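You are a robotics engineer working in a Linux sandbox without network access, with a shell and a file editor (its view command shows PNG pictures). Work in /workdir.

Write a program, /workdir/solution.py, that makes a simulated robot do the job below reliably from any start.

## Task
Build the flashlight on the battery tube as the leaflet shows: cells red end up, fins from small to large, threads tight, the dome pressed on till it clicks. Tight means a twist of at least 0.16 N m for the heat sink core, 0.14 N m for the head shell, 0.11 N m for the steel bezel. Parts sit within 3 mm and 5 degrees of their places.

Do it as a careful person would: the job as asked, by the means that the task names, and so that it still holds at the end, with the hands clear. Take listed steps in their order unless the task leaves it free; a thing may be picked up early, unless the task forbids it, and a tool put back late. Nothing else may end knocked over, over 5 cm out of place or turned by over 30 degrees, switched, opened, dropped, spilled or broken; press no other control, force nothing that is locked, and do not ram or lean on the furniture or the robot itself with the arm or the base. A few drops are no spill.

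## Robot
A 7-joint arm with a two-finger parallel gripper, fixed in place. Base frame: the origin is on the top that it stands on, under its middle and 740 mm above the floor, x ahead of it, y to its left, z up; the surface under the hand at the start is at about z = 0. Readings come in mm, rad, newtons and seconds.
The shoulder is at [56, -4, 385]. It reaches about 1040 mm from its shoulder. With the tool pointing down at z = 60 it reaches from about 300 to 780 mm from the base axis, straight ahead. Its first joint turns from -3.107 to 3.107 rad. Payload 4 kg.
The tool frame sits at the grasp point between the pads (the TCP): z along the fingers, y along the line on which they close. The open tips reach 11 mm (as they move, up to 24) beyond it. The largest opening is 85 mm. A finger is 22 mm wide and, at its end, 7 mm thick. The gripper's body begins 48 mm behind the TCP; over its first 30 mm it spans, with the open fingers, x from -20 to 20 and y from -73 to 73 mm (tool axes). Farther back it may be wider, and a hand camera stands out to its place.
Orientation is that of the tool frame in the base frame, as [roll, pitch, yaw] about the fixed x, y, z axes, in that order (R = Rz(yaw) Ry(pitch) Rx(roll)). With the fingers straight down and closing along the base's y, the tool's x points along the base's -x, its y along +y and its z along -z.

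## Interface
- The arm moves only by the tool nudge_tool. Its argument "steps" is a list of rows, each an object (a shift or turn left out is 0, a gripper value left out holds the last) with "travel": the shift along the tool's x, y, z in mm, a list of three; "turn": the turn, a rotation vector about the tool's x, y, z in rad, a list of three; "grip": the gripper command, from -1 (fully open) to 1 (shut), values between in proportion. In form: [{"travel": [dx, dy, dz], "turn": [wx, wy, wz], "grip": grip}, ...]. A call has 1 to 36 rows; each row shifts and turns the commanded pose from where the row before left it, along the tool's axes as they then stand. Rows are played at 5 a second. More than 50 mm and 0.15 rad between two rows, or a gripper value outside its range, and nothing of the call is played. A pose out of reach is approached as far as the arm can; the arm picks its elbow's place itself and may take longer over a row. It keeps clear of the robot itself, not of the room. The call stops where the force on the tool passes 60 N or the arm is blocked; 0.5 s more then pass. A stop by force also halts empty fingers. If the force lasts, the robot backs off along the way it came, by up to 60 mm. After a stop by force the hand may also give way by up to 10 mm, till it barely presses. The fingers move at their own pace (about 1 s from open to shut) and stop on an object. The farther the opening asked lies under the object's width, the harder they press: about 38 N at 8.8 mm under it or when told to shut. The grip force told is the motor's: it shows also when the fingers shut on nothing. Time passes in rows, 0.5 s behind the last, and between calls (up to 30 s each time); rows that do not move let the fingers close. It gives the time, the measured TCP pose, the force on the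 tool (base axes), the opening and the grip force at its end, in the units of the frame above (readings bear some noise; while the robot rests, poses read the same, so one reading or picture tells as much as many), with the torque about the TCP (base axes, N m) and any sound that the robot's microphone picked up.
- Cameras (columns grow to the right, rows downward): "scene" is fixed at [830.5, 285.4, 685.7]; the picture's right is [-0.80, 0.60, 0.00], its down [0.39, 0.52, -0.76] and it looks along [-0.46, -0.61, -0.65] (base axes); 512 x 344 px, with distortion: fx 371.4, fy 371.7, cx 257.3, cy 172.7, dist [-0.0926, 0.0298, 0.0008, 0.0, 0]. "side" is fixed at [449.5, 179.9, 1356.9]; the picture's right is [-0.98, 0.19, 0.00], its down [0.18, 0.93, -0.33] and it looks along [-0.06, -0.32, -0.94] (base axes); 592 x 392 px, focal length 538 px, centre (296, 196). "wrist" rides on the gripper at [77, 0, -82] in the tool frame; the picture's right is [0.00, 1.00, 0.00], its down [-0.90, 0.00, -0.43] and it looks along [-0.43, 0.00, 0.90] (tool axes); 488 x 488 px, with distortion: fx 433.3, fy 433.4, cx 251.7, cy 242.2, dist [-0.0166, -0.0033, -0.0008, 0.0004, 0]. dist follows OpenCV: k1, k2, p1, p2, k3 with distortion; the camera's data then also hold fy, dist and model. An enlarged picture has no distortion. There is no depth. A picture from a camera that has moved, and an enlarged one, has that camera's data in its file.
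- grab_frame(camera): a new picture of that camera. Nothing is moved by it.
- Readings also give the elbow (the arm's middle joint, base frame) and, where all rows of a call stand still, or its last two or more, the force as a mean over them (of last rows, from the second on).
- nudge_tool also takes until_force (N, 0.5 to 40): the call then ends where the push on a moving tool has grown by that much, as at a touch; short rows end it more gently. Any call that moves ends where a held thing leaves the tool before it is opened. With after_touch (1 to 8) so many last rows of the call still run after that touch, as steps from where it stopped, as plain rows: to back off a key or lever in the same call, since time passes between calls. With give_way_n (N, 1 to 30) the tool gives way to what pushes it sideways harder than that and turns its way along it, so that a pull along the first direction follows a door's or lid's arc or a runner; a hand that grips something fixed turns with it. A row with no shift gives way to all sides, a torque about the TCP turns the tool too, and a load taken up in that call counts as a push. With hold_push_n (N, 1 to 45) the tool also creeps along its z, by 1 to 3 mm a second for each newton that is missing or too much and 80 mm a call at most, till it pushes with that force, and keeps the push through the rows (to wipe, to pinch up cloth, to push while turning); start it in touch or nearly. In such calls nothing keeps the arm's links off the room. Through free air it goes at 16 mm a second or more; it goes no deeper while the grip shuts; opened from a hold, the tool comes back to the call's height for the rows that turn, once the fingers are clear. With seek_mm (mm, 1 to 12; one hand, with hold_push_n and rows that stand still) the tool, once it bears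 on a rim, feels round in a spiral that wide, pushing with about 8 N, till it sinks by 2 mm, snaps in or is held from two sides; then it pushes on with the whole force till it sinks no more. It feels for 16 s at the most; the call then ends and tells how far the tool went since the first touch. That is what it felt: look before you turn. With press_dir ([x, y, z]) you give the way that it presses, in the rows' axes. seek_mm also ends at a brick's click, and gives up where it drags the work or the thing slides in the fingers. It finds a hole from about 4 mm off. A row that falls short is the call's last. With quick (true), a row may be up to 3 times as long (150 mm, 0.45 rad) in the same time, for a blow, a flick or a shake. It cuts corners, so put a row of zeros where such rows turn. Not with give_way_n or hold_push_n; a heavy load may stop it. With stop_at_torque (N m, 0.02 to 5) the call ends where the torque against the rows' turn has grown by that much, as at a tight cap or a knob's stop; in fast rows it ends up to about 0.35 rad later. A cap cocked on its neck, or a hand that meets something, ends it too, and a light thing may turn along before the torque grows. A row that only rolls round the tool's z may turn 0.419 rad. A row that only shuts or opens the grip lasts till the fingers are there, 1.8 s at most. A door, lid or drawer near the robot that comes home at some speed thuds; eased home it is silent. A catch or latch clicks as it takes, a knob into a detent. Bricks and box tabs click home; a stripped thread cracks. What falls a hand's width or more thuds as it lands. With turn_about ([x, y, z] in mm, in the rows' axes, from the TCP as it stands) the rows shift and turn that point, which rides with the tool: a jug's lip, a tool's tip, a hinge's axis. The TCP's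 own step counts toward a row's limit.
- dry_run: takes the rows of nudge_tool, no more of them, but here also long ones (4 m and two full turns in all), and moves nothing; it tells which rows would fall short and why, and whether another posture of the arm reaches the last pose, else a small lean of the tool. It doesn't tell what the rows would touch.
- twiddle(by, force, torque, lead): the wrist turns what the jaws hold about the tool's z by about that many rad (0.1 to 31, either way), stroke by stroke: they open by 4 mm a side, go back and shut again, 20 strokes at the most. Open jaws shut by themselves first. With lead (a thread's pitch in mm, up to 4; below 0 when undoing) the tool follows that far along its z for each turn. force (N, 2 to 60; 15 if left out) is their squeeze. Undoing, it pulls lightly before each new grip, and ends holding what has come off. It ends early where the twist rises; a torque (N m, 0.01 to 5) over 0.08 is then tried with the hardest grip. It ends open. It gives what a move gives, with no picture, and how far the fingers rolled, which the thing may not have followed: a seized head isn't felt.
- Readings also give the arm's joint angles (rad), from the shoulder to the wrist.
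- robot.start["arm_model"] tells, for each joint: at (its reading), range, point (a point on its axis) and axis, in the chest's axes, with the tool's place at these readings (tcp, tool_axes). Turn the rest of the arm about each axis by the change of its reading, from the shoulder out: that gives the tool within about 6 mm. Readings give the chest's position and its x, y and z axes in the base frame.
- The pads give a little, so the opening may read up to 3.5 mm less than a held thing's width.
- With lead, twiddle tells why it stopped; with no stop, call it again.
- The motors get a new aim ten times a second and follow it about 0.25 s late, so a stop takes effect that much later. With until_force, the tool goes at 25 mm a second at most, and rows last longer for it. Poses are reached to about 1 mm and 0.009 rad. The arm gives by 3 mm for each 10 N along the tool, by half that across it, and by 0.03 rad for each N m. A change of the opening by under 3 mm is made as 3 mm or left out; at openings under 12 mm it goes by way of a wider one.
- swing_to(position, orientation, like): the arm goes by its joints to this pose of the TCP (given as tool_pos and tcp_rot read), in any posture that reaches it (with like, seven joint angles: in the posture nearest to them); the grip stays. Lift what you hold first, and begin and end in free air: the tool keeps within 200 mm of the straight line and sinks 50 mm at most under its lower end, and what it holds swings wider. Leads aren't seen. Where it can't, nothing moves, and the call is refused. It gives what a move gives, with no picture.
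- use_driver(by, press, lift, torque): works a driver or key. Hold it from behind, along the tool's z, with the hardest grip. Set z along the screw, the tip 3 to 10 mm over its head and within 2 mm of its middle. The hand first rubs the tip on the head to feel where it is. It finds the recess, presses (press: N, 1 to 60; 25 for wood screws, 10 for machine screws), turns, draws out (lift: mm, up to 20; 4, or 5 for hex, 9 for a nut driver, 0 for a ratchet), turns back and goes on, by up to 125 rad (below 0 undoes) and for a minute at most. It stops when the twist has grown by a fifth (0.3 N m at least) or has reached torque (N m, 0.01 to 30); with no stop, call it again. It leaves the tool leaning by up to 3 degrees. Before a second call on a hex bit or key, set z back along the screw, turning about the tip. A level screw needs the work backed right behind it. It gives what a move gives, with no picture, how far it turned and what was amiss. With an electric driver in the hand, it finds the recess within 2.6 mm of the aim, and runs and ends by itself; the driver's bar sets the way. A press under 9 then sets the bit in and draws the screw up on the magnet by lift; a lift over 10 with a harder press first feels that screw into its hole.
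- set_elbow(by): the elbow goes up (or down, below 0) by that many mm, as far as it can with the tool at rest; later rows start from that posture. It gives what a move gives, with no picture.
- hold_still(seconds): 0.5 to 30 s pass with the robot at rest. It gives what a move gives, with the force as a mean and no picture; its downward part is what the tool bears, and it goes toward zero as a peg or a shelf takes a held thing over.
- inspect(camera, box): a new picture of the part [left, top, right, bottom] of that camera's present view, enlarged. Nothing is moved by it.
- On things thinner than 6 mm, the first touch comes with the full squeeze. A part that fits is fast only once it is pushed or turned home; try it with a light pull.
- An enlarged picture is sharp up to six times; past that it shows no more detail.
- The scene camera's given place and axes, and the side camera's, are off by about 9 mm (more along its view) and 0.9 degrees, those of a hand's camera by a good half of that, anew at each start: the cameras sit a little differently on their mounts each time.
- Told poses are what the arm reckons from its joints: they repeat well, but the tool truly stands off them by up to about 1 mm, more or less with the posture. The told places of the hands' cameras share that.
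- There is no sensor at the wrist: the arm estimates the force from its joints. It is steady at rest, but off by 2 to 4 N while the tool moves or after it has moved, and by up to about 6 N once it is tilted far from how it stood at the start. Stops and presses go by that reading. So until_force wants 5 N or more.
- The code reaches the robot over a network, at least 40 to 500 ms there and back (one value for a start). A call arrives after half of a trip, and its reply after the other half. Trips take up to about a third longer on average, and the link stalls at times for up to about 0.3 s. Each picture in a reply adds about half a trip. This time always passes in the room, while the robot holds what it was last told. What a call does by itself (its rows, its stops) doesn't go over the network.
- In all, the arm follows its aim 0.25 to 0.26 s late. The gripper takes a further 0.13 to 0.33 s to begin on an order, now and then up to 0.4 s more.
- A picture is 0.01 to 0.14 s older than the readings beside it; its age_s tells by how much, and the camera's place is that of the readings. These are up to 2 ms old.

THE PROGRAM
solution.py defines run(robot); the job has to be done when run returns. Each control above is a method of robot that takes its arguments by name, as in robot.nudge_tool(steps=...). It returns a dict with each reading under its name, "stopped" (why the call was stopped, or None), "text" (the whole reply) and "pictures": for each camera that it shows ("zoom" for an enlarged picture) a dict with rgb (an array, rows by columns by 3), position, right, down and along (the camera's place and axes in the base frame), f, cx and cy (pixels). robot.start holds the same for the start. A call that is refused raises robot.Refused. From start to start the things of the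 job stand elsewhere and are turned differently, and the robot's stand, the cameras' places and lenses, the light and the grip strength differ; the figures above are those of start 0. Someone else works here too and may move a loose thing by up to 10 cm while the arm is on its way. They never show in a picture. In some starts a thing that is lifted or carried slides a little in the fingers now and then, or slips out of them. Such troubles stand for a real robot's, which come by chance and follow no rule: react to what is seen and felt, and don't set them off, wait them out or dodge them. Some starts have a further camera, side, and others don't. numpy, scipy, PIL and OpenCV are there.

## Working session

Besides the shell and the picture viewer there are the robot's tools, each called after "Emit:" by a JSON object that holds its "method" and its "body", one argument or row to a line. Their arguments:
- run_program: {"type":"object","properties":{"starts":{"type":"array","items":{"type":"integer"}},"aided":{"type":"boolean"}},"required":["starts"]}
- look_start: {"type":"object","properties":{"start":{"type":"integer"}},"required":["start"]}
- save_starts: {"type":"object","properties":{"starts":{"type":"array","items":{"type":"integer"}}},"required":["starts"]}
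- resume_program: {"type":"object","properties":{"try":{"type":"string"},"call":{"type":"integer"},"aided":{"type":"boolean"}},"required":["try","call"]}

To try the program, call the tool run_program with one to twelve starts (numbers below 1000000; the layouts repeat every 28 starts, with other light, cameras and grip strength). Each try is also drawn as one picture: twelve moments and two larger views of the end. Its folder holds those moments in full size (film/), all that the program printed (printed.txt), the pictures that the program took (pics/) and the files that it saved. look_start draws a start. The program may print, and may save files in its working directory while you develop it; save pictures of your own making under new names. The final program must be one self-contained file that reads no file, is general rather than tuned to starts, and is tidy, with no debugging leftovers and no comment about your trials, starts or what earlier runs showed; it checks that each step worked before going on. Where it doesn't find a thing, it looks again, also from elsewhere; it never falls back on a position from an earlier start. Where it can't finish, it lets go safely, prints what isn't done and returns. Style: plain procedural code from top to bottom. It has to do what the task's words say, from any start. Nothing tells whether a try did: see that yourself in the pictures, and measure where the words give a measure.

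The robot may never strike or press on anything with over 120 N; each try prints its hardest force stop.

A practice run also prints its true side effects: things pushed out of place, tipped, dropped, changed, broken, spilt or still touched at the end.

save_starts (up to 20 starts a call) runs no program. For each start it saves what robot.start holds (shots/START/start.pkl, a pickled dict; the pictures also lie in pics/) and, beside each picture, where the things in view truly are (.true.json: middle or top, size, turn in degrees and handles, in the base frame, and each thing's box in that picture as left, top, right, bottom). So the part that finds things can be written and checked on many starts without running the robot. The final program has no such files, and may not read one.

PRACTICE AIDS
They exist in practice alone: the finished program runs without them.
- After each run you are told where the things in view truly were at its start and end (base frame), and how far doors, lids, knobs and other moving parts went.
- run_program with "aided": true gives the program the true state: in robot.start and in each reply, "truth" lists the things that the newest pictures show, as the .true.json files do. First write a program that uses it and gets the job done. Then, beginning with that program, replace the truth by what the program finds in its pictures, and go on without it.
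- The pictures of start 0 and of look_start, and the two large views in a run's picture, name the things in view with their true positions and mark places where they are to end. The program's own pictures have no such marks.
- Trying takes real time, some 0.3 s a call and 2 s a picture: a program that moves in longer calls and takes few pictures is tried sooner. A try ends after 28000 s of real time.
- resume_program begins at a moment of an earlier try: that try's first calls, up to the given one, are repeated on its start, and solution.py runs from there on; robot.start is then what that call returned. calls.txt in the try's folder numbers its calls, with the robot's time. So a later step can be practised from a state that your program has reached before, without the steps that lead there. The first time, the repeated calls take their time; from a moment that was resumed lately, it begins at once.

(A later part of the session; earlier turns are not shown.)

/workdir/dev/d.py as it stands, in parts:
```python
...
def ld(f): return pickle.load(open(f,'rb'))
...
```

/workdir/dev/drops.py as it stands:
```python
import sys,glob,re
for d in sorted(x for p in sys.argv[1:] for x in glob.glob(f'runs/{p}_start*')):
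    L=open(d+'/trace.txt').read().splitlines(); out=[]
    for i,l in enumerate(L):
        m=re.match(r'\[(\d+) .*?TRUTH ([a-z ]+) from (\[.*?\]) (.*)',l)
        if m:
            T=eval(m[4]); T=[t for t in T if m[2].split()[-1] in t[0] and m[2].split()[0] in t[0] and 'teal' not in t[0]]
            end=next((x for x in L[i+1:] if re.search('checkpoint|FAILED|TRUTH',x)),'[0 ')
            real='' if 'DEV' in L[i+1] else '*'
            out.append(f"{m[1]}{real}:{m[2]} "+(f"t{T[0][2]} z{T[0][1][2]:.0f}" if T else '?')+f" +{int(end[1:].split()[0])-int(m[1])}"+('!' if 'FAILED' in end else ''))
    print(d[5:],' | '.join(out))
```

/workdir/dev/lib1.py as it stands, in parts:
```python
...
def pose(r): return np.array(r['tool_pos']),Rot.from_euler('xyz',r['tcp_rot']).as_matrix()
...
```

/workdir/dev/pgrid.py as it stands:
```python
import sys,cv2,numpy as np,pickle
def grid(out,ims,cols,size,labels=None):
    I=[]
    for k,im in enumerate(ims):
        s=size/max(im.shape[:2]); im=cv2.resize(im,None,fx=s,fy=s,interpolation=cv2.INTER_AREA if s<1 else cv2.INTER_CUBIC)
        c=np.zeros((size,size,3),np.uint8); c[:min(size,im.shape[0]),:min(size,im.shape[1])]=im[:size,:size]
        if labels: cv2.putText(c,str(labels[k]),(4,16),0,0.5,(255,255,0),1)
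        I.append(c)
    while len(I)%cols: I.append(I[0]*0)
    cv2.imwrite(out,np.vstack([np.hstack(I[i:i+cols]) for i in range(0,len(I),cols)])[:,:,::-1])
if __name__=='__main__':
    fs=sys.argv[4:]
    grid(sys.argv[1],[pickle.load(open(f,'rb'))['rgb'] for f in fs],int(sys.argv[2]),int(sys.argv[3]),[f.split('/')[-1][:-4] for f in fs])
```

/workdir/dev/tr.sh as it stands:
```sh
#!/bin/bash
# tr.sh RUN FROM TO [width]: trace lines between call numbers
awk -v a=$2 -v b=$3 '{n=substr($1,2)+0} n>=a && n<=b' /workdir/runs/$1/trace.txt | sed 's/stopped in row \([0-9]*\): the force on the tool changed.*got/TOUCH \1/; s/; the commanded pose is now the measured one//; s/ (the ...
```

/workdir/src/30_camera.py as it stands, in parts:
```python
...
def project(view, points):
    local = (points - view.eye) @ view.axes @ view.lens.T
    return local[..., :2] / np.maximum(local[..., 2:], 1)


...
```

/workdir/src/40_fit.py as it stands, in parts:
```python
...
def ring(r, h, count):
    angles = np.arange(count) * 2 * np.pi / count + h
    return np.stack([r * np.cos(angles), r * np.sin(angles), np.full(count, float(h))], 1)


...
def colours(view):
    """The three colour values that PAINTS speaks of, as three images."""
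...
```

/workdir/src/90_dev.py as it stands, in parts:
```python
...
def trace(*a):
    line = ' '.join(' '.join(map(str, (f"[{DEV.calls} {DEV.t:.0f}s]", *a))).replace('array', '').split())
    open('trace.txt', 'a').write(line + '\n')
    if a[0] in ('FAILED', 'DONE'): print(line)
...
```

```bash
cd /workdir; dev/py dev/drops.py 040; dev/tr.sh 040_start0 600 1200 170 | grep -v "checkpoint\|lined up" | head -90
```

```text
040_start0 156:board t67 z27 +108 | 275:core t106 z26 +85 | 454:medium fin t0 z10 +119 | 636:centring ring t34 z6 +470!
040_start14 172:core t0 z42 +46 | 234:dimmer t173 z8 +50 | 294:spacer t0 z9 +43 | 384:medium fin t10 z9 +62 | 483:large fin t14 z17 +38 | 553:centring ring t0 z3 +408!
040_start18 151:board t180 z7 +455!
040_start21 178:core ? +67 | 296:spacer t15 z14 +29 | 391:spacer t180 z9 +43 | 460:pill t0 z7 +47 | 562:reflector t59 z25 +68 | 653:gasket t12 z9 +49 | 702*:gasket t0 z10 +50 | 752*:gasket t13 z10 +64 | 828:lens t0 z5 +3
040_start25 148:board t0 z29 +35 | 196:core ? +59 | 270:dimmer t13 z11 +52 | 362:small fin t167 z9 +64 | 437:spacer t0 z9 +32 | 496:spacer ? +57 | 587:pill t163 z151 +334!
040_start27 211:board t0 z7 +46 | 272:core ? +54 | 384:small fin t11 z9 +45 | 471:medium fin t0 z10 +30 | 528:large fin t178 z11 +183!
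[600 1011s] in hand large fin [ 0.41 0.21 -0.49] [-0. -0. -1.] 0.79 0.48
[604 1019s] lowered large fin False [ 0.22 -0.3 -1.51] -1.5132819119692442
[607 1022s] seat large fin [ 1.15 -1.59 -3.85] [-0. 0. 1.] 0.78 0.98
[612 1028s] measure pill 0.9 0.96 1.3
[612 1028s] grasp pill ([ 365.73, -154.48, 0. ], [0., 0., 1.]) [ 0.01 3.14 0. 44. ] None
[616 1034s] closed 25.7 26 [-0.13 0.68 0.35]
[621 1039s] in hand pill [-0.04 0.17 -0.26] [ 0.01 -0. -1. ] 0.8 0.48
[623 1044s] lowered pill False [ 0.29 -0.02 0.26] 0.26369167243899483
[626 1046s] seat pill [ 0.57 -0.9 0.57] [ 0. -0.01 1. ] 0.86 0.95
[630 1050s] measure centring ring 0.9 1.0 1.3
[630 1050s] grasp centring ring ([ 218.58, -331.7 , 14. ], [0., 0., 1.]) [ 0.01 2.88 0. 34. ] None
[634 1057s] closed 15.1 16 [ 0.22 -0.5 0.25]
[636 1059s] TRUTH centring ring from [ 218. -331. 64.] [('spacer ring', [407.0, -270.0, 9.0], 18), ('centring ring', [265.0, -240.0, 6.0], 34)]
[636 1062s] ! nudge_tool DEV: the held thing left the tool [] [0.4, -0.7, 0.0]
[636 1062s] fell short 35 [ 349.7 -272.3 295.9] [ 350.12 -272.71 294.9 ] [-0.73 0.34 0.04 1.83 -0.02 0.98 -0.01] [-0.75 0.34 0. 1.83 -0. 0.97 -0.03]
[639 1068s] seat centring ring [ 0.43 -0.36 -3.92] [-0.01 0.01 1. ] 0.12 1.0
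[644 1077s] seat centring ring [2.55 2.51 8. ] [-0.07 0.07 0.99] 0.19 1.0
[651 1091s] seat centring ring [-2.34 -0.9 8.23] [-0.03 -0.01 1. ] 0.17 1.0
[651 1091s] search centring ring [ 349.7 -272.3 295.9]
[664 1106s] examine centring ring 0.54 [ 265. -240. 6.] -> [ 266. -240. 7.] [ 0.54 -0.04 0.84] 0.75 0.87
[671 1118s] measure centring ring 0.86 0.8 0.9
[671 1118s] grasp centring ring ([ 264.13, -239.23, 5.27], [ 0.56, -0.01, 0.83]) [16.24 0.79 -0.79 24. ] None
[673 1121s] missed TOUCH 7 [ 3.52 -4.78 17.55]
[684 1140s] measure centring ring 0.42 0.33 0.6
[684 1140s] measure centring ring 0.46 0.5 5.6
[684 1140s] search centring ring [ 265.52 -239.25 7.35]
[697 1156s] examine centring ring 0.48 [ 267. -239. 9.] -> [ 266. -240. 7.] [ 0.55 -0. 0.83] 0.82 0.88
[703 1166s] measure centring ring 0.36 0.3 0.7
[703 1166s] measure centring ring 0.49 0.26 1.1
[703 1166s] search centring ring [ 265.77 -239.54 6.66]
[716 1182s] examine centring ring 0.43 [ 267. -239. 9.] -> [ 265. -240. 7.] [ 0.54 -0.01 0.84] 0.85 0.93
[719 1189s] posture True [ 0.39 0.05 0.54 0.01 -0.8 -0.31 0.82] 13
[725 1196s] measure centring ring 0.45 0.56 1.8
[725 1196s] measure centring ring 0.19 0.43 3.5
[725 1196s] search centring ring [ 265.3 -239.76 6.6 ]
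[739 1213s] examine centring ring 0.43 [ 268. -239. 3.] -> [ 265. -239. 6.] [ 0.54 -0. 0.84] 0.87 0.93
[743 1222s] posture True [ 0.38 0.06 0.53 0.01 -0.57 -0.3 0.57] 2
[748 1226s] measure centring ring 0.31 0.25 1.1
[748 1226s] measure centring ring 0.73 0.0 6.3
[748 1226s] search centring ring [ 265.22 -239.41 5.72]
[760 1241s] examine centring ring 0.43 [ 267. -239. 12.] -> [ 265. -240. 4.] [ 0.3 -0.04 0.95] 0.67 0.85
[763 1249s] posture True [ 0.3 0.02 0.41 0.01 -1.08 -0.22 1.08] 24
[768 1254s] measure centring ring 0.66 0.75 2.1
[768 1254s] grasp centring ring ([ 263.24, -240.19, 4.19], [ 0.55, -0.01, 0.83]) [14. 5.5 -0.38 24. ] None
[775 1262s] measure centring ring 0.47 0.56 1.3
[775 1262s] measure centring ring 0.45 0.43 5.3
[775 1262s] search centring ring [ 264.62 -240.22 6.27]
[787 1277s] examine centring ring 0.49 [ 267. -239. 5.] -> [ 265. -240. 7.] [ 0.54 -0. 0.84] 0.87 0.93
[794 1289s] measure centring ring 0.34 0.28 0.9
[794 1289s] measure centring ring 0.51 0.27 7.0
[794 1289s] search centring ring [ 265.2 -240.01 7.08]
[807 1304s] examine centring ring 0.48 [ 268. -240. 7.] -> [ 265. -240. 6.] [ 0.53 -0. 0.85] 0.84 0.95
[810 1312s] posture True [ 0.45 0.08 0.63 0.01 -0.88 -0.34 0.88] 21
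[815 1318s] measure centring ring 0.27 0.26 1.1
[815 1318s] measure centring ring 0.65 0.17 7.7
[815 1318s] search centring ring [ 265.2 -239.54 6.15]
[829 1334s] examine centring ring 0.44 [ 267. -239. 5.] -> [ 265. -240. 6.] [ 0.55 -0.01 0.83] 0.84 0.91
[832 1342s] posture True [ 0.41 0.06 0.56 0.01 -0.88 -0.3 0.89] 18
[838 1349s] measure centring ring 0.46 0.56 0.9
[838 1349s] measure centring ring 0.33 0.56 5.9
[838 1349s] search centring ring [ 265.5 -239.86 5.86]
[851 1366s] examine centring ring 0.46 [ 267. -239. 8.] -> [ 265. -240. 6.] [0.54 0. 0.84] 0.84 0.95
[854 1375s] posture True [ 0.42 0.08 0.59 0.01 -0.73 -0.33 0.74] 12
[859 1380s] measure centring ring 0.27 0.26 1.3
[859 1380s] measure centring ring 0.67 0.1 8.8
[859 1380s] search centring ring [ 265.3 -239.95 6.04]
[873 1396s] examine centring ring 0.46 [ 267. -239. 5.] -> [ 265. -240. 6.] [ 0.54 -0.01 0.84] 0.85 0.93
[876 1405s] posture True [ 0.41 0.06 0.57 0.01 -0.98 -0.33 0.99] 26
[882 1411s] measure centring ring 0.45 0.56 1.8
[882 1411s] measure centring ring 0.2 0.5 3.1
[882 1411s] search centring ring [ 265.21 -239.62 5.5 ]
[896 1429s] examine centring ring 0.43 [ 267. -239. 10.] -> [ 265. -240. 7.] [ 0.53 -0.02 0.85] 0.85 0.93
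[899 1437s] posture True [ 0.4 0.06 0.55 0.02 -0.82 -0.31 0.83] 13
[905 1444s] measure centring ring 0.45 0.56 0.8
[905 1444s] measure centring ring 0.44 0.42 6.0
[905 1444s] search centring ring [ 265.47 -239.68 6.72]
[917 1459s] examine centring ring 0.43 [ 267. -239. 10.] -> [ 265. -240. 7.] [ 0.5 -0.01 0.86] 0.79 0.92
[921 1468s] posture True [ 0.33 0.04 0.49 0.01 -0.24 0.17 0.26] 3
[922 1470s] posture True [ 0.5 0.12 0.79 0.02 -0.39 0.24 0.43] 5
[928 1479s] measure centring ring 0.86 0.81 1.4
[928 1479s] grasp centring ring ([ 263.97, -239.98, 5.5 ], [0.56, 0. , 0.83]) [15.96 0.79 -0.79 24. ] None
[930 1482s] missed TOUCH 7 [ 6.26 -7.91 21.55]
[942 1502s] measure centring ring 0.47 0.54 0.7
[942 1502s] measure centring ring 0.4 0.39 5.8
[942 1502s] search centring ring [ 265.37 -239.96 7.57]
[955 1518s] examine centring ring 0.41 [ 267. -239. 11.] -> [ 266. -240. 7.] [-0.12 -0.06 0.99] 0.72 0.64
[958 1526s] posture True [ 0.51 0.07 0.68 0.02 -1.27 0.15 1.3 ] 24
[964 1533s] measure centring ring 0.64 0.64 0.6
[964 1533s] grasp centring ring ([ 265.45, -239.74, 6. ], [0., 0., 1.]) [21.91 2.62 0.12 34. ] None
[968 1539s] closed 12.1 16 [0.34 1.1 0.69]
```

```bash
cd /workdir && cat dev/fits.py; ls runs/040_start0/fit_06[5-9]* runs/040_start0/fit_09[5-9]* | xargs -n1 basename | tr '\n' ' '; dev/tr.sh 040_start0 968 1200 190 | head -50; dev/py dev/fits.py -s330 040_start0 664 671 684 725 928 964
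```

```text
"""fits.py RUN [call numbers or names...]: overlays of saved fits -> dev/a.png"""
from d import *
def tiles(run,sel,size=300,raw=False):
    out=[]
    for f in sorted(glob.glob(f'/workdir/runs/{run}/fit_*.pkl')):
        n=int(f[-8:-4]); name,v,prior,fit,sol=ld(f)
        if sel and not any((s.isdigit() and int(s)==n) or s==name or ('-' in s and int(s.split('-')[0])<=n<=int(s.split('-')[1])) for s in sel): continue
        sh=SHAPES[name]; im=overlay(v,sh,fit.pose,[(SHAPES[a],p) for a,p in sol],size=size)
        if raw: out.append(overlay(v,sh,fit.pose,size=size,col=None))
        cv2.putText(im,f'{run[-3:]} {n} {name[:8]} {fit.edges:.2f} {fit.paint:.2f}',(3,14),0,0.48,(255,255,0),1,cv2.LINE_AA); out.append(im)
    return out
def sheet_out(T,cols=5):
    T=T+[np.zeros_like(T[0])]*(-len(T)%cols if len(T)>cols else 0)
    cv2.imwrite('/workdir/dev/a.png',np.vstack([np.hstack(T[i:i+cols]) for i in range(0,len(T),cols)])[...,::-1])
if __name__=='__main__':
    a=sys.argv[1:]; raw='-r' in a; a=[x for x in a if x!='-r']; size=300
    if a[0].startswith('-s'): size=int(a.pop(0)[2:])
    T=[]
    for part in ' '.join(a).split(' + '):
        p=[x.replace('_',' ') if i else x for i,x in enumerate(part.split())]; T+=tiles(p[0],p[1:],size,raw)
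    sheet_out(T,1500//size)
fit_0651.pkl fit_0664.pkl fit_0671.pkl fit_0684.pkl fit_0697.pkl fit_0955.pkl fit_0964.pkl fit_0978.pkl fit_0990.pkl [968 1539s] closed 12.1 16 [0.34 1.1 0.69]
[969 1541s] missed None [0.34 1.1 0.69]
[972 1544s] posture True [ 0.07 0. 0.09 0. -0.57 -0.02 0.57] 10
[978 1549s] measure centring ring 0.7 0.7 1.5
[978 1549s] grasp centring ring ([ 266.73, -239.65, 6. ], [0., 0., 1.]) [24.41 2.62 0.12 34. ] None
[982 1555s] closed 12.1 16 [ 0.06 -0.19 0.09]
[983 1556s] missed None [ 0.06 -0.19 0.09]
[990 1562s] measure centring ring 0.74 0.68 1.1
[990 1562s] grasp centring ring ([ 267.68, -239.36, 6. ], [0., 0., 1.]) [31.91 2.62 0.12 34. ] None
[994 1568s] closed 12.1 16 [0.6 0.22 0.19]
[995 1570s] missed None [0.6 0.12 0.19]
[1002 1578s] measure centring ring 0.91 0.56 3.4
[1002 1578s] grasp centring ring ([ 269.31, -238.36, 0. ], [0., 0., 1.]) [43.21 3.14 0. 34. ] None
[1004 1581s] missed TOUCH 6 [-0.61 -0.24 25.25]
[1014 1596s] measure centring ring 0.9 0.64 1.7
[1014 1596s] grasp centring ring ([ 271.02, -238.55, 0. ], [0., 0., 1.]) [27.68 0.26 0. 24. ] None
[1016 1600s] missed TOUCH 10 [-0.02 0.45 4.85]
[1020 1608s] posture False [-0.52 0.18 -0.77 -0.02 0.66 0.03 -0.68] 4
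[1025 1618s] posture True [-0.48 0.19 -0.78 -0.01 0.65 -0.13 -0.66] 28
[1031 1624s] measure centring ring 0.92 0.92 0.9
[1031 1624s] grasp centring ring ([ 270.15, -238.98, 0. ], [0., 0., 1.]) [30.14 4.97 0.79 24. ] None
[1034 1629s] missed None [-0.44 -1.17 5.25]
[1045 1649s] measure centring ring 0.9 0.63 0.8
[1045 1649s] grasp centring ring ([ 270.84, -238.6 , 0. ], [0., 0., 1.]) [35.18 0.26 0. 24. ] None
[1048 1654s] missed None [ 0.36 -0.2 4.85]
[1052 1662s] posture False [-0.5 0.16 -0.74 -0.02 0.64 0.01 -0.65] 1
[1057 1670s] posture True [-0.48 0.19 -0.78 -0.02 0.64 -0.13 -0.65] 28
[1063 1677s] measure centring ring 0.92 0.93 0.9
[1063 1677s] grasp centring ring ([ 270.01, -238.63, 0. ], [0., 0., 1.]) [32.64 4.97 0.79 24. ] None
[1066 1682s] missed None [-0.71 -0.52 5.05]
[1075 1693s] measure centring ring 0.9 0.66 0.7
[1075 1693s] grasp centring ring ([ 266.93, -238.86, -5. ], [0.05, 0.01, 1. ]) [43.29 3.93 0. 34. ] None
[1077 1696s] missed TOUCH 3 [ 0.18 -0.2 41.69]
[1084 1704s] measure centring ring 0.89 0.72 1.9
[1084 1704s] grasp centring ring ([ 269.64, -239.03, 0. ], [0., 0., 1.]) [45.47 3.4 0.12 34. ] None
[1086 1706s] missed TOUCH 4 [ 0.05 -0.8 34.79]
[1094 1720s] measure centring ring 0.91 0.63 1.6
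[1094 1720s] grasp centring ring ([ 270.3 , -237.67, 0. ], [0., 0., 1.]) [43.29 2.09 0. 34. ] None
[1096 1724s] missed TOUCH 10 [-1.1 0.27 9.15]
[1097 1725s] ! nudge_tool None ['heard: thud'] [-0.7, -0.4, 0.0]
[1103 1733s] measure centring ring 0.92 0.63 0.5
[1103 1733s] grasp centring ring ([ 270.68, -237.95, 0. ], [0., 0., 1.]) [43.34 1.57 0. 34. ] None
[1105 1736s] missed TOUCH 5 [ 0.02 -0.25 29.15]
[1106 1737s] FAILED RuntimeError: the centring ring could not be picked up
```

View /workdir/dev/a.png

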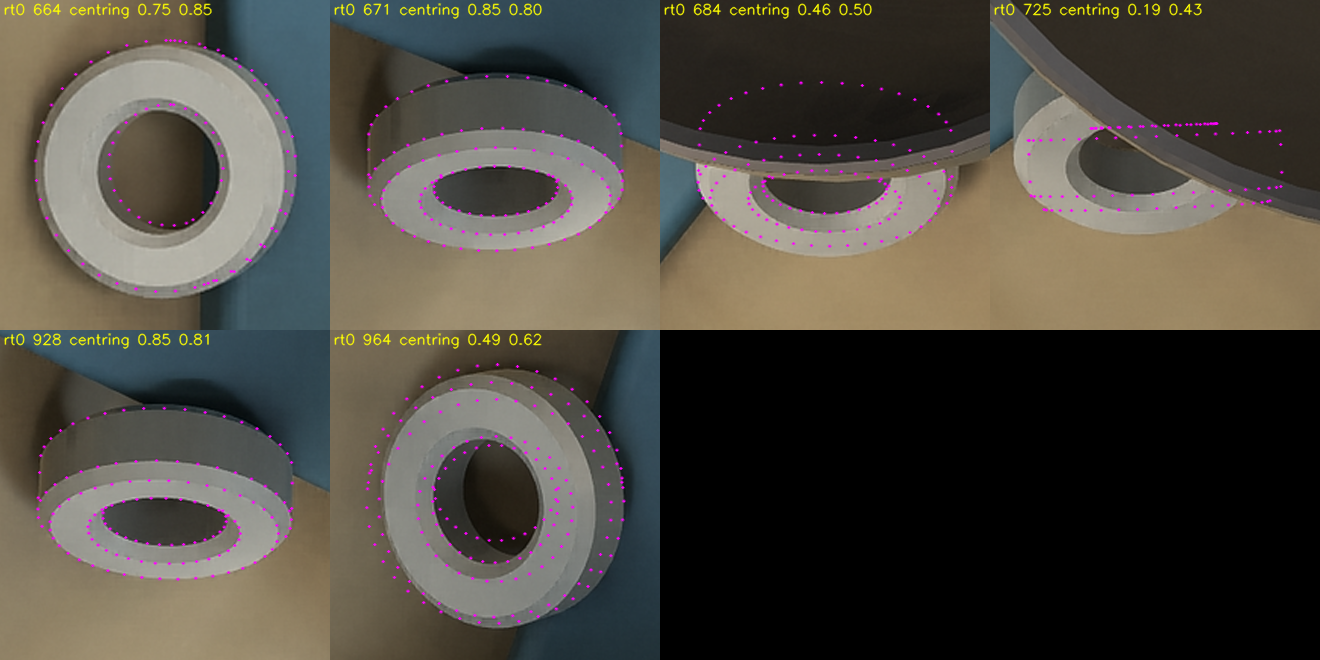

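```bash
cd /workdir && F="checkpoint\|lined up\|posture\|in hand.* 0\.[6-9][0-9]* [01]\.[0-9]*$"; echo == 14; dev/tr.sh 040_start14 290 640 190 | grep -v "$F" | head -75
```

```text
== 14
[292 626s] closed 43.2 44 [1.09 0.49 0.17]
[294 629s] TRUTH spacer from [ 704. -153. 63.] [('spacer ring', [555.0, -189.0, 9.0], 0)]
[294 633s] ! nudge_tool DEV: the held thing left the tool [] [-0.6, -0.4, 0.9]
[294 633s] fell short 41 [ 460.3 -184.6 207.5] [ 400.97 -173.36 220.2 ] [-0.4 0.55 0.06 1.82 -0.04 0.77 0.01] [-0.47 0.43 0. 1.99 0. 0.71 -0.05]
[297 639s] seat spacer [ 0.22 -1.12 -1.83] [0.01 0.03 1. ] 0.38 0.0
[302 649s] seat spacer [-1.87 11.78 13.19] [-0.11 0.11 0.99] 0.36 0.33
[309 665s] seat spacer [ 2.08 2.24 27.83] [ 0.05 -0.64 0.77] 0.41 0.3
[309 665s] search spacer [ 460.3 -184.6 207.5]
[317 677s] examine spacer 0.56 [ 556. -190. 8.] -> [ 555. -189. 9.] [0. 0. 1.] 0.87 0.75
[323 689s] measure spacer 0.89 0.87 1.1
[323 689s] grasp spacer ([ 716.66, -234.68, 14. ], [0., 0., 1.]) [ 0. 3.14 0. 62. ] None
[327 698s] closed 44.0 44 [-0.56 0.18 0.17]
[334 714s] lowered spacer True [-0.32 0.22 2.27] 2.2692585339959663
[337 717s] seat spacer [-0.29 0.16 0.21] [ 0.01 -0.01 1. ] 0.82 0.63
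[342 725s] measure small fin 0.87 1.0 0.9
[342 725s] grasp small fin ([ 633.61, -246.34, 14. ], [0., 0., 1.]) [ 0. 3.14 0. 64.8 ] None
[346 733s] closed 46.8 46.8 [ 0.59 -0.56 0. ]
[352 748s] lowered small fin True [-0.12 0.15 0.76] 0.76286843026989
[355 751s] seat small fin [ 0.12 -0.07 0.58] [-0.02 0.01 1. ] 0.8 0.98
[360 758s] measure spacer 0.87 0.91 1.6
[360 758s] grasp spacer ([ 728.47, -315.93, 14. ], [0., 0., 1.]) [ 0.39 3.14 0.12 62. ] None
[364 766s] closed 44.0 44 [ 0.22 -0.01 0.11]
[371 782s] lowered spacer True [-0.26 -0.04 2.01] 2.0067498210324146
[374 785s] seat spacer [ 0.01 -0.04 0.22] [ 0.01 -0.01 1. ] 0.8 0.61
[378 790s] measure medium fin 0.87 1.0 1.1
[378 790s] grasp medium fin ([ 645.06, -327.86, 14. ], [0., 0., 1.]) [ 0. 3.14 0. 70.2 ] None
[382 800s] closed 52.0 52.2 [-0.86 0.06 -0.16]
[384 802s] TRUTH medium fin from [ 646. -328. 65.] [('medium copper fin', [496.0, -228.0, 9.0], 10)]
[384 806s] ! nudge_tool DEV: the held thing left the tool [] [-0.5, -1.5, 1.4]
[384 806s] fell short 39 [ 399.4 -172.3 218.1] [ 399.45 -172.48 218.6 ] [-0.47 0.44 0.01 2. -0.01 0.71 -0.04] [-0.47 0.43 0. 2. -0. 0.71 -0.05]
[387 812s] seat medium fin [-0.47 0.27 -9.45] [ 0.02 -0.02 1. ] 0.47 0.61
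[392 823s] seat medium fin [ 0.7 -2.31 -25.3 ] [-0.12 -0.08 0.99] 0.53 0.53
[399 839s] seat medium fin [ 3.9 1.76 -26.39] [-0.29 -0.01 0.96] 0.56 0.56
[399 839s] not seated medium fin True
[408 856s] measure medium fin 0.79 0.79 2.5
[408 856s] grasp medium fin ([ 401.46, -173.4 , 90.13], [-0.33, 0.02, 0.94]) [43.37 0. 0. 70.2 ] None
[412 864s] closed 51.1 52.2 [-0.11 0.79 0.53]
[413 866s] stuck on the stack
[422 877s] measure medium fin 0.79 1.0 0.5
[422 877s] grasp medium fin ([ 401.78, -173.93, 90.25], [-0.36, 0.05, 0.93]) [43.61 6.02 0. 70.2 ] None
[426 886s] closed 52.4 52.2 [-0.07 0.36 0.52]
[430 894s] ! nudge_tool None ['heard: thud, thud, thud'] [0.6, -1.5, 0.8]
[433 898s] in hand medium fin [0.76 0.04 0.59] [ 0.03 -0. -1. ] 0.3 0.0
[435 907s] lowered medium fin False [-0.2 -1.05 -0.49] -0.48649986991651417
[438 910s] seat medium fin [-0.3 0. -8.54] [ 0.04 -0.04 1. ] 0.35 0.0
[446 923s] seat medium fin [ 0.51 -0.31 -26.82] [0. 0.12 0.99] 0.77 0.77
[452 935s] measure spacer 0.9 0.56 0.7
[452 935s] grasp spacer ([ 554.78, -188.78, 6. ], [0., 0., 1.]) [ 0. 3.14 0. 62. ] None
[456 942s] closed 43.6 44 [-0.18 0.08 -0.33]
[463 957s] lowered spacer False [-0.73 0.17 -1.82] -1.8196489107485263
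[466 960s] seat spacer [-0.14 -0.19 -6.17] [ 0.03 -0.02 1. ] 0.0 0.0
[471 970s] seat spacer [ 0.4 -1.82 -9.97] [-0. 0.02 1. ] 0.63 0.77
[477 981s] measure large fin 0.85 1.0 1.1
[477 981s] grasp large fin ([ 621.93, -165.3 , 14. ], [0., 0., 1.]) [ 0. 3.14 0. 75.8 ] None
[481 990s] closed 57.6 57.8 [-0.13 0.3 0.11]
[483 992s] TRUTH large fin from [ 622. -166. 63.] [('small copper fin', [475.0, -182.0, 12.0], 158), ('spacer ring', [446.0, -183.0, 19.0], 180), ('medium copper fin', [495.0, -228.0, 9.0], 
[483 997s] ! nudge_tool DEV: the held thing left the tool [] [-0.9, -1.6, 1.5]
[483 997s] fell short 30 [ 515.8 -183.1 165.6] [ 399.96 -172.77 217.6 ] [-0.36 0.71 0.04 1.67 -0.03 0.76 0.02] [-0.47 0.44 0. 2. -0. 0.71 -0.05]
[485 1003s] search large fin [ 515.8 -183.1 165.6]
[498 1022s] examine large fin 0.57 [ 596. -174. 18.] -> [ 595. -174. 16.] [-0.22 -0.08 0.97] 0.83 0.93
[502 1029s] measure large fin 0.88 1.0 0.2
[502 1029s] grasp large fin ([ 596.24, -173.68, 12.45], [-0.22, -0.08, 0.97]) [ 0.18 0. 0. 75.8 ] None
[506 1037s] closed 56.4 57.8 [-0.69 -0.19 0.15]
[513 1053s] lowered large fin False [-0.01 -0.01 -2.42] -2.4212007836406997
[516 1056s] seat large fin [-1.35 -0.12 3.02] [-0.02 0.02 1. ] 0.21 0.43
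[521 1065s] seat large fin [ 0.82 0.48 -24.42] [ 0. -0.04 1. ] 0.73 1.0
[527 1077s] measure pill 0.9 0.98 0.3
[527 1077s] grasp pill ([351.95, -11.38, 0. ], [0., 0., 1.]) [ 0. 3.14 0. 44. ] None
[531 1085s] closed 26.0 26 [-0.75 0.88 0.95]
[539 1099s] lowered pill False [ 0.04 -0.02 -0.08] -0.07915551155386424
[542 1102s] seat pill [ 0.41 -0.28 0.4 ] [ 0.01 -0.01 1. ] 0.83 0.94
[546 1107s] measure centring ring 0.86 1.0 1.0
[546 1107s] grasp centring ring ([ 268.36, -232.93, 14. ], [0., 0., 1.]) [ 0.01 3.14 0. 34. ] None
[550 1115s] closed 15.6 16 [-0.36 -0.07 -0.45]
[553 1118s] TRUTH centring ring from [ 268. -233. 94.] [('small copper fin', [475.0, -182.0, 12.0], 158), ('spacer ring', [446.0, -183.0, 19.0], 180), ('medium copper fin', [495.0, -228.0, 9
```

```bash
cd /workdir && F="checkpoint\|lined up\|posture\|in hand.* 0\.[6-9][0-9]* [01]\.[0-9]*$"; echo == 18; dev/tr.sh 040_start18 151 300 170 | grep -v "$F" | head -30;  echo == 25; dev/tr.sh 040_start25 587 760 170 | grep -v "$F" | head -36; echo == 27; dev/tr.sh 040_start27 528 760 170 | grep -v "$F" | head -30
```

```text
== 18
[151 281s] TRUTH board from [ 438. -300. 55.] [('driver board', [507.0, -197.0, 7.0], 180)]
[151 284s] ! nudge_tool DEV: the held thing left the tool [] [0.2, 0.2, -0.4]
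[151 284s] fell short 35 [ 299.6 -272.6 197.1] [ 300.84 -272.77 197.3 ] [-0.87 0.45 -0.02 2.08 0.02 0.61 0.04] [-0.85 0.45 0. 2.08 -0. 0.61 0.06]
[154 291s] seat board [ 0.87 -1.23 8.03] [-0. 0.02 1. ] 0.37 0.08
[159 302s] seat board [ 2.11 4.12 11.72] [ 0.33 -0.04 0.94] 0.46 0.05
[166 319s] seat board [-5.12 -0.05 11.64] [-0.15 0.3 0.94] 0.47 0.02
[166 319s] search board [ 299.6 -272.6 197.1]
[174 333s] examine board 1.0 [ 301. -273. 92.] -> [ 297. -273. 98.] [-0.23 -0.02 0.97] 0.52 0.05
[206 404s] examine board 0.45 [ 508. -196. 8.] -> [ 508. -196. 7.] [-0.01 -0.02 -1. ] 0.9 0.68
[215 425s] measure board 0.91 0.71 0.7
[215 425s] grasp board ([ 507.67, -196.39, 14.27], [-0.01, -0. , -1. ]) [16.05 2.09 -2.06 59.2 ] (-0.2, 14.5)
[219 433s] closed 40.9 41.2 [-0.15 -0.31 0.44]
[227 449s] stood board ([467.04, -97.46, 38.2 ], [0.24, 0.89, 0.39]) [468.31 -91.28 0. ]
[234 460s] measure board 0.08 0.09 8.0
[234 460s] measure board 0.09 0.09 7.7
[234 460s] search board [467.04 -97.46 7. ]
[245 481s] examine board 0.61 [469. -70. 7.] -> [468. -70. 7.] [-0.01 -0.01 -1. ] 0.91 1.0
[252 496s] measure board 0.91 1.0 0.7
[252 496s] grasp board ([468.75, -70.25, 14.52], [-0.01, -0.01, -1. ]) [16. 0.52 -2.06 59.2 ] (-0.2, 14.5)
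[256 504s] closed 40.9 41.2 [0.05 0.28 0.22]
[264 521s] stood board ([ 469.46, -114.75, 40.31], [-0.24, -0.89, 0.38]) [ 468.39 -121.28 0. ]
[271 533s] measure board 0.03 0.0 3.8
[271 533s] measure board 0.04 0.0 2.2
[271 533s] search board [ 469.46 -114.75 7. ]
[283 554s] examine board 0.24 [ 451. -165. 8.] -> [ 450. -163. 8.] [-0.01 -0. -1. ] 0.88 0.8
[287 563s] measure board 0.91 0.66 1.0
[287 563s] grasp board ([ 449.98, -163.24, 14.61], [ 0.01, 0.01, -1. ]) [16.24 5.24 -2.06 59.2 ] (-0.2, 14.5)
[291 571s] closed 40.9 41.2 [0.23 0.37 0.96]
== 25
[587 1066s] TRUTH pill from [ 351. -237. 171.] [('led pill', [399.0, -170.0, 151.0], 163)]
[587 1069s] ! nudge_tool DEV: the held thing left the tool [] [-1.6, -0.3, -2.0]
[587 1069s] fell short 37 [ 401. -172. 229.4] [ 400.94 -172.02 229.5 ] [-0.66 0.5 -0.04 1.87 -0.22 0.93 -0.8 ] [-0.63 0.5 0. 1.87 -0.25 0.94 -0.78]
[590 1074s] seat pill [ 0.02 -0.77 3.28] [-0.02 0.03 1. ] 0.43 0.18
[597 1088s] seat pill [-1.39 3.44 5.45] [ 0.13 -0.27 0.95] 0.57 0.43
[604 1102s] seat pill [-1.79 3.46 5.27] [ 0.12 -0.24 0.96] 0.52 0.44
[604 1102s] search pill [ 401. -172. 229.4]
[613 1115s] examine pill 0.36 [ 606. -386. 19.] -> [ 589. -372. 50.] [ 0.04 -1. 0.07] 0.32 0.47
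[619 1125s] examine pill 1.0 [ 401. -173. 155.] -> [ 400. -170. 151.] [-0.14 0.26 -0.96] 0.86 0.93
[622 1132s] measure pill 0.91 0.82 0.8
[622 1132s] grasp pill ([ 400.37, -172.06, 158.04], [-0.14, 0.25, -0.96]) [17.4 0. -2.36 44. ] (0.1, 10.5)
[626 1139s] closed 26.1 26 [-0.17 -0.12 0.14]
[634 1155s] stood pill ([ 540.62, -165.43, 41.55], [-0.26, -0.96, 0.11]) [ 538.95 -172.42 6. ]
[644 1172s] measure pill 0.45 0.16 11.9
[644 1172s] measure pill 0.37 0.32 9.7
[644 1172s] search pill [ 538.74 -172.39 19.63]
[660 1194s] examine pill 0.54 [ 537. -187. 13.] -> [ 536. -185. 15.] [-0.04 0.41 -0.91] 0.8 0.76
[663 1200s] measure pill 0.85 0.83 1.5
[663 1200s] grasp pill ([ 535.39, -188.16, 21.3 ], [-0.01, 0.41, -0.91]) [14.97 0.26 -2.06 44. ] (0.1, 10.5)
[667 1207s] closed 26.1 26 [0.17 0.05 0.34]
[675 1222s] stood pill ([ 540.62, -165.88, 40.23], [-0.23, -0.89, 0.39]) [ 538.95 -172.42 6. ]
[682 1231s] measure pill 0.17 0.22 3.8
[682 1231s] measure pill 0.34 0.15 13.6
[682 1231s] search pill [ 540.62 -165.88 13.25]
[724 1291s] examine pill 0.15 [ 543. -176. 13.] -> [ 542. -176. 19.] [-0.31 -0.95 -0.04] 0.65 0.61
[730 1303s] measure pill 0.89 0.37 1.1
[730 1303s] measure pill 0.89 0.38 1.2
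[730 1303s] search pill [ 542.06 -176.02 19.47]
[743 1321s] examine pill 0.29 [ 883. -126. 13.] -> [ 883. -126. 5.] [ 0.27 0.07 -0.96] 0.51 0.33
== 27
[528 985s] TRUTH large fin from [ 614. -250. 64.] [('large copper fin', [474.0, -278.0, 11.0], 178)]
[528 990s] ! nudge_tool DEV: the held thing left the tool [] [2.4, -1.3, -0.2]
[528 990s] fell short 26 [ 399.2 -271.9 217.8] [ 399.56 -272.3 218. ] [-0.66 0.52 0.03 1.83 -0.02 0.79 0.18] [-0.68 0.53 0. 1.83 -0. 0.79 0.15]
[531 995s] seat large fin [-0.32 -0.57 -7.24] [0. 0.01 1. ] 0.41 0.49
[536 1005s] seat large fin [ -0.32 -7.79 -28.74] [0. 0.19 0.98] 0.69 0.69
[536 1005s] not seated large fin True
[546 1021s] measure large fin 0.88 0.88 13.6
[546 1021s] measure large fin 0.92 0.92 13.8
[546 1021s] search large fin [ 399.08 -279.21 105.79]
[556 1032s] examine large fin 1.0 [ 399. -272. 152.] -> [ 400. -275. 144.] [0.04 0.43 0.9 ] 0.41 0.34
[591 1080s] examine large fin 0.49 [ 474. -277. 13.] -> [ 473. -278. 12.] [ 0.06 -0. 1. ] 0.8 0.35
[596 1090s] examine large fin 0.37 [ 929. -457. 34.] -> [ 932. -451. 24.] [-0. 1. 0.03] 0.36 1.0
[601 1096s] examine large fin 0.36 [ 951. -456. 34.] -> [ 955. -447. 27.] [ 0.4 -0.89 0.22] 0.08 0.94
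[606 1103s] examine large fin 0.29 [ 897. -422. 36.] -> [ 897. -424. 26.] [ 0.98 -0. 0.19] 0.37 0.82
[646 1179s] tight way 87 [-0.66 1.87 -5.07]
[650 1183s] examine large fin 0.27 [ 980. -395. 30.] -> [ 986. -404. 25.] [-0. -1. 0.09] 0.34 1.0
[654 1188s] examine large fin 0.27 [ 957. -395. 31.] -> [ 956. -404. 24.] [ 0. -1. 0.02] 0.27 1.0
[658 1193s] examine large fin 0.18 [ 934. -398. 34.] -> [ 931. -404. 26.] [ 0. -1. 0.01] 0.29 1.0
[694 1249s] examine large fin 0.1 [1018. -431. 9.] -> [1008. -429. 10.] [-0.07 0.05 1. ] 0.15 0.94
[699 1255s] examine large fin 0.09 [ 926. -440. 34.] -> [ 929. -448. 35.] [ 0. -0.98 0.18] 0.33 0.89
[704 1262s] examine large fin 0.08 [ 921. -423. 9.] -> [ 922. -428. 12.] [0.24 0.06 0.97] 0.17 0.98
[710 1272s] tight way 26 [-2.42 2.25 -6.59]
[711 1272s] examine large fin 0.08 [1004. -419. 18.] -> [ 997. -400. 24.] [-0.08 -0.97 0.24] 0.27 0.86
[711 1272s] FAILED RuntimeError: the large fin was not found
```

```bash
cd /workdir && cat > dev/v.py <<'EOF'
import re,glob,collections,numpy as np
out=[]
for f in sorted(glob.glob('/workdir/runs/03[6-9]_*/trace.txt')+glob.glob('/workdir/runs/04*/trace.txt')):
    L=open(f).read().splitlines(); S=[]
    for i,l in enumerate(L[:-2]):
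        m=re.match(r'\[(\d+) \d+s\] grasp ([a-z ]+) \(.*\) \[ ?([\d.]+) +([\d.]+) +(-?[\d.]+)',l)
        if m and float(m[3])>8:
            ok=' closed ' in L[i+1] and not ' missed' in L[i+2]
            S.append(f"{m[1]}:{m[2][:6]} {float(m[3]):.0f}/{float(m[5]):.1f}{'+' if ok else '-'}")
    if S: print(f.split('/')[3],' '.join(S[:12]))
EOF
dev/py dev/v.py; dev/py dev/fits.py -s300 040_start14 $(ls runs/040_start14/fit_05[6-9]* | head -2 | grep -o '0[0-9][0-9][0-9]\.' | tr -d . | sed 's/^0//') + 040_start27 591 + 040_start25 730 + 040_start21 831 832 833 + 036_start3 lens; cp dev/a.png dev/b.png; dev/tr.sh 040_start21 825 840
```

```text
036_start11 244:core 10/1.4+ 712:bezel 12/-0.4+
036_start12 325:spacer 43/0.0- 333:spacer 43/0.0- 342:spacer 43/0.0+
036_start13 645:gasket 8/-0.4+ 668:gasket 10/0.6+ 692:gasket 8/0.4- 701:gasket 11/0.6+
036_start16 145:cell 42/1.4- 151:cell 46/1.2- 158:cell 43/1.5- 164:cell 49/1.2- 171:cell 46/1.5- 178:cell 49/1.5- 188:cell 49/1.2- 197:cell 49/1.0- 210:cell 50/-0.8- 222:cell 50/1.5- 231:cell 51/1.0- 239:cell 51/1.2-
036_start19 287:spacer 23/0.2+
036_start9 358:pill 10/-0.6+
038_start0 164:cell 13/1.6+
038_start14 177:cell 13/1.4+
038_start22 146:cell 16/1.0+ 169:cell 33/1.5- 848:lens 29/0.0- 857:lens 43/0.0- 863:lens 44/0.0- 872:lens 40/-0.2- 881:lens 37/-0.8- 885:lens 27/0.0- 892:lens 44/-0.1- 902:lens 43/0.0- 912:lens 44/0.0- 921:lens 44/0.1-
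038_start24 155:cell 43/0.0- 164:cell 43/0.0- 170:cell 43/0.0- 176:cell 43/0.0- 183:cell 43/0.0- 189:cell 43/0.0- 195:cell 43/0.0- 201:cell 46/0.0- 207:cell 46/0.0- 214:cell 46/0.0- 220:cell 46/0.0- 227:cell 46/0.0-
039_start18 217:cell 9/1.5+ 422:cell 11/1.5+ 484:core 13/2.0+
039_start22 218:core 12/1.4+ 687:pill 24/0.1- 695:pill 24/0.2- 703:pill 21/0.2- 711:pill 23/0.4- 722:pill 24/-0.8- 733:pill 16/0.4- 735:pill 20/0.2- 748:pill 13/-0.6- 855:pill 39/-2.2- 866:pill 35/-2.2- 950:pill 33/-2.2-
039_start24 164:cell 14/1.5+ 186:cell 11/1.5+ 306:board 44/-2.4- 318:board 47/-2.4- 326:board 52/-2.2- 333:board 50/-2.4- 341:board 51/-2.4- 348:board 50/-2.4- 355:board 50/-2.4- 362:board 53/-2.4- 369:board 55/-2.4- 376:board 56/-2.4-
039_start25 161:cell 13/1.5+ 188:cell 8/1.2+ 657:centri 20/0.8+
039_start26 167:cell 18/1.6- 176:cell 21/1.6- 185:cell 23/1.6- 194:cell 26/1.6- 203:cell 28/1.6- 219:cell 30/1.5+ 392:board 52/-2.4- 400:board 59/-2.1- 408:board 55/-2.4- 437:board 44/-2.4- 450:board 43/-2.4- 458:board 43/-2.4-
039_start27 329:board 60/-2.1- 337:board 60/-2.1- 344:board 61/-2.1- 359:board 61/-2.4- 368:board 45/-2.4- 427:board 58/-2.1- 441:board 59/-2.2- 450:board 57/-2.4- 465:board 57/-2.2+ 534:board 16/-2.1+ 590:board 16/-2.1+
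040_start0 222:board 13/-0.8+ 471:medium 43/0.0+ 485:medium 43/0.0+ 513:medium 43/0.0- 515:medium 43/0.0- 523:medium 44/0.0- 531:medium 44/0.0- 534:medium 44/0.0- 671:centri 16/-0.8- 768:centri 14/-0.4- 928:centri 16/-0.8- 964:centri 22/0.1-
040_start14 408:medium 43/0.0+ 422:medium 44/0.0+
040_start18 215:board 16/-2.1+ 252:board 16/-2.1+ 287:board 16/-2.1+ 322:board 16/-2.1+ 360:board 16/-2.1+ 400:board 16/-2.1+ 439:board 16/-2.1+ 480:board 16/-2.1+ 550:board 16/-2.1+ 587:board 16/-2.1+
040_start21 206:core 9/1.4+
040_start25 622:pill 17/-2.4+ 663:pill 15/-2.1+
040_start27 265:core 11/1.4+ 288:core 8/1.2+
[825 1917s] closed 47.2 47.2 [-0.62 -0.79 0.46]
[828 1921s] TRUTH lens from [ 185. -252. 93.] [('domed lens', [359.0, -347.0, 5.0], 0)]
[828 1927s] ! nudge_tool DEV: the held thing left the tool [] [1.8, 0.1, -0.8]
[828 1927s] fell short 28 [ 377.2 -288.4 309.3] [ 400.01 -273.23 356.2 ] [-0.78 0.38 -0.05 1.71 0.02 1.04 -0.12] [-0.68 0.35 0. 1.6 -0. 1.2 -0.11]
[831 1934s] seat lens [-0.05 -1.26 2.16] [-0.01 -0.07 1. ] 0.78 0.78
[831 1934s] ---- checkpoint 18 bezel cpu 85
[837 1948s] measure bezel 0.85 0.92 0.7
[837 1948s] grasp bezel ([ 384.53, -162.2 , 0. ], [0., 0., 1.]) [ 0.01 3.14 0. 77.2 ] None
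```

View /workdir/dev/a.png

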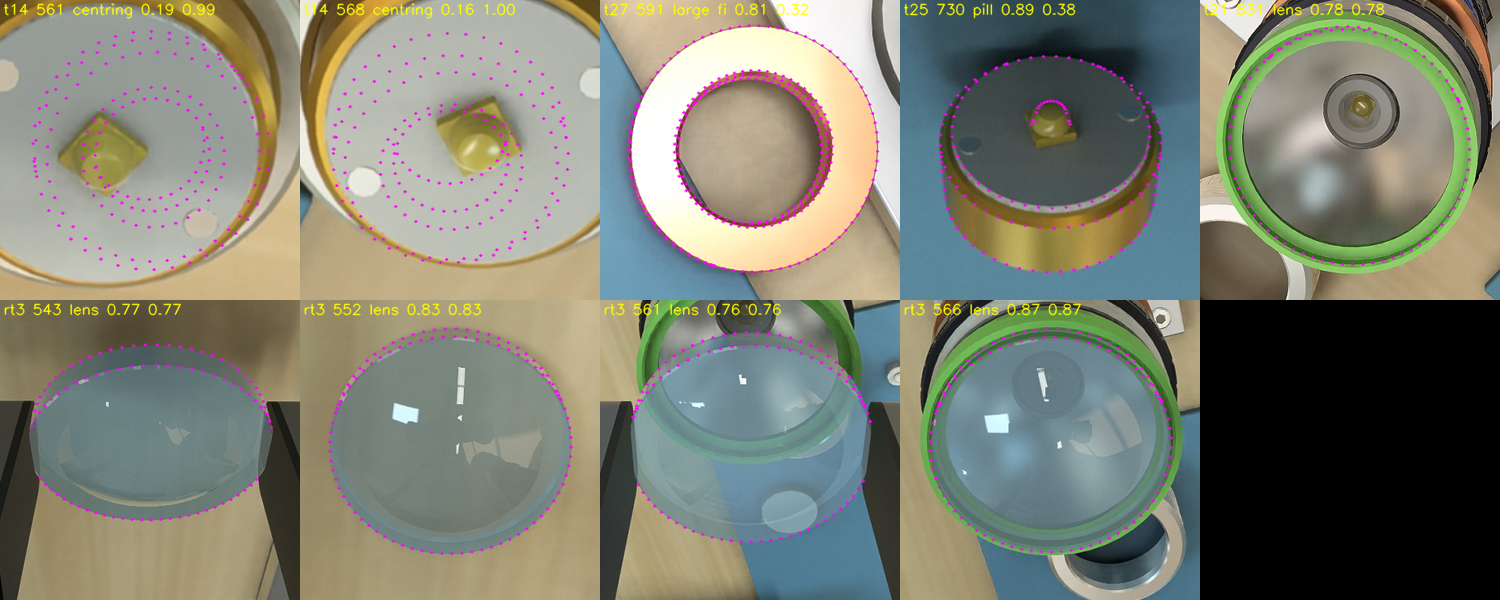

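```bash
cd /workdir && cat > dev/v.py <<'EOF'
from d import *
import collections
R=collections.defaultdict(list)
for f in sorted(glob.glob('/workdir/runs/03[3-9]_*/fit_*.pkl')+glob.glob('/workdir/runs/04*/fit_*.pkl')):
    import os
    if b'lens' not in open(f,'rb').read(60) and b'gasket' not in open(f,'rb').read(60): continue
    name,v,prior,fit,sol=ld(f)
    z=fit.pose[0][2]
    if fit.edges<0.6: continue
    if name=='gasket' and not 178<z<188: continue
    key=(name,'stack' if 178<z<194 else 'held' if z>25 else 'stand' if z>11 else 'mat' if z>3 else 'wood')
    pts=fit.pose[0]+np.vstack([ring(r,9 if name!='gasket' else 13,16) for r in (4,9,14,18)])
    c,r=np.clip(project(v,pts),0,len(v.rgb)-1).astype(int).T
    C=colours(v)[:,r,c]
    R[key].append((np.median(C,1),f[14:26]+f[-9:-4]))
for k in sorted(R):
    a=np.array([x for x,_ in R[k]]); print(k,len(a),'r/g',np.percentile(a[:,0],[0,10,50,90,100]).round(2),'b/g',np.percentile(a[:,1],[0,10,50,90,100]).round(2),'l',np.percentile(a[:,2],[0,50,100]).round(2))
EOF
dev/py dev/v.py
```

```text
('gasket', 'stack') 14 r/g [-0.02  0.    0.01  0.02  0.03] b/g [-0.15 -0.14 -0.12 -0.09 -0.08] l [-0.34 -0.23 -0.14]
('lens', 'held') 17 r/g [-0.26 -0.26 -0.18 -0.15 -0.13] b/g [-0.04 -0.03 -0.01  0.12  0.12] l [-0.25 -0.16 -0.02]
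('lens', 'mat') 6 r/g [-0.23 -0.23 -0.22 -0.22 -0.22] b/g [0.09 0.09 0.09 0.1  0.1 ] l [-0.36 -0.35 -0.32]
('lens', 'stack') 13 r/g [-0.18 -0.18 -0.18 -0.17  0.01] b/g [-0.08  0.03  0.04  0.06  0.06] l [-0.22 -0.15 -0.1 ]
('lens', 'stand') 1 r/g [-0.25 -0.25 -0.25 -0.25 -0.25] b/g [0.12 0.12 0.12 0.12 0.12] l [-0.18 -0.18 -0.18]
('lens', 'wood') 2 r/g [-0.06 -0.06 -0.03 -0.01 -0.01] b/g [-0.08 -0.08 -0.07 -0.06 -0.06] l [-0.18 -0.05  0.09]
('lens on stand', 'stand') 13 r/g [-0.15 -0.14 -0.13 -0.12 -0.12] b/g [-0.01 -0.01 -0.    0.02  0.02] l [-0.18 -0.1  -0.03]
```

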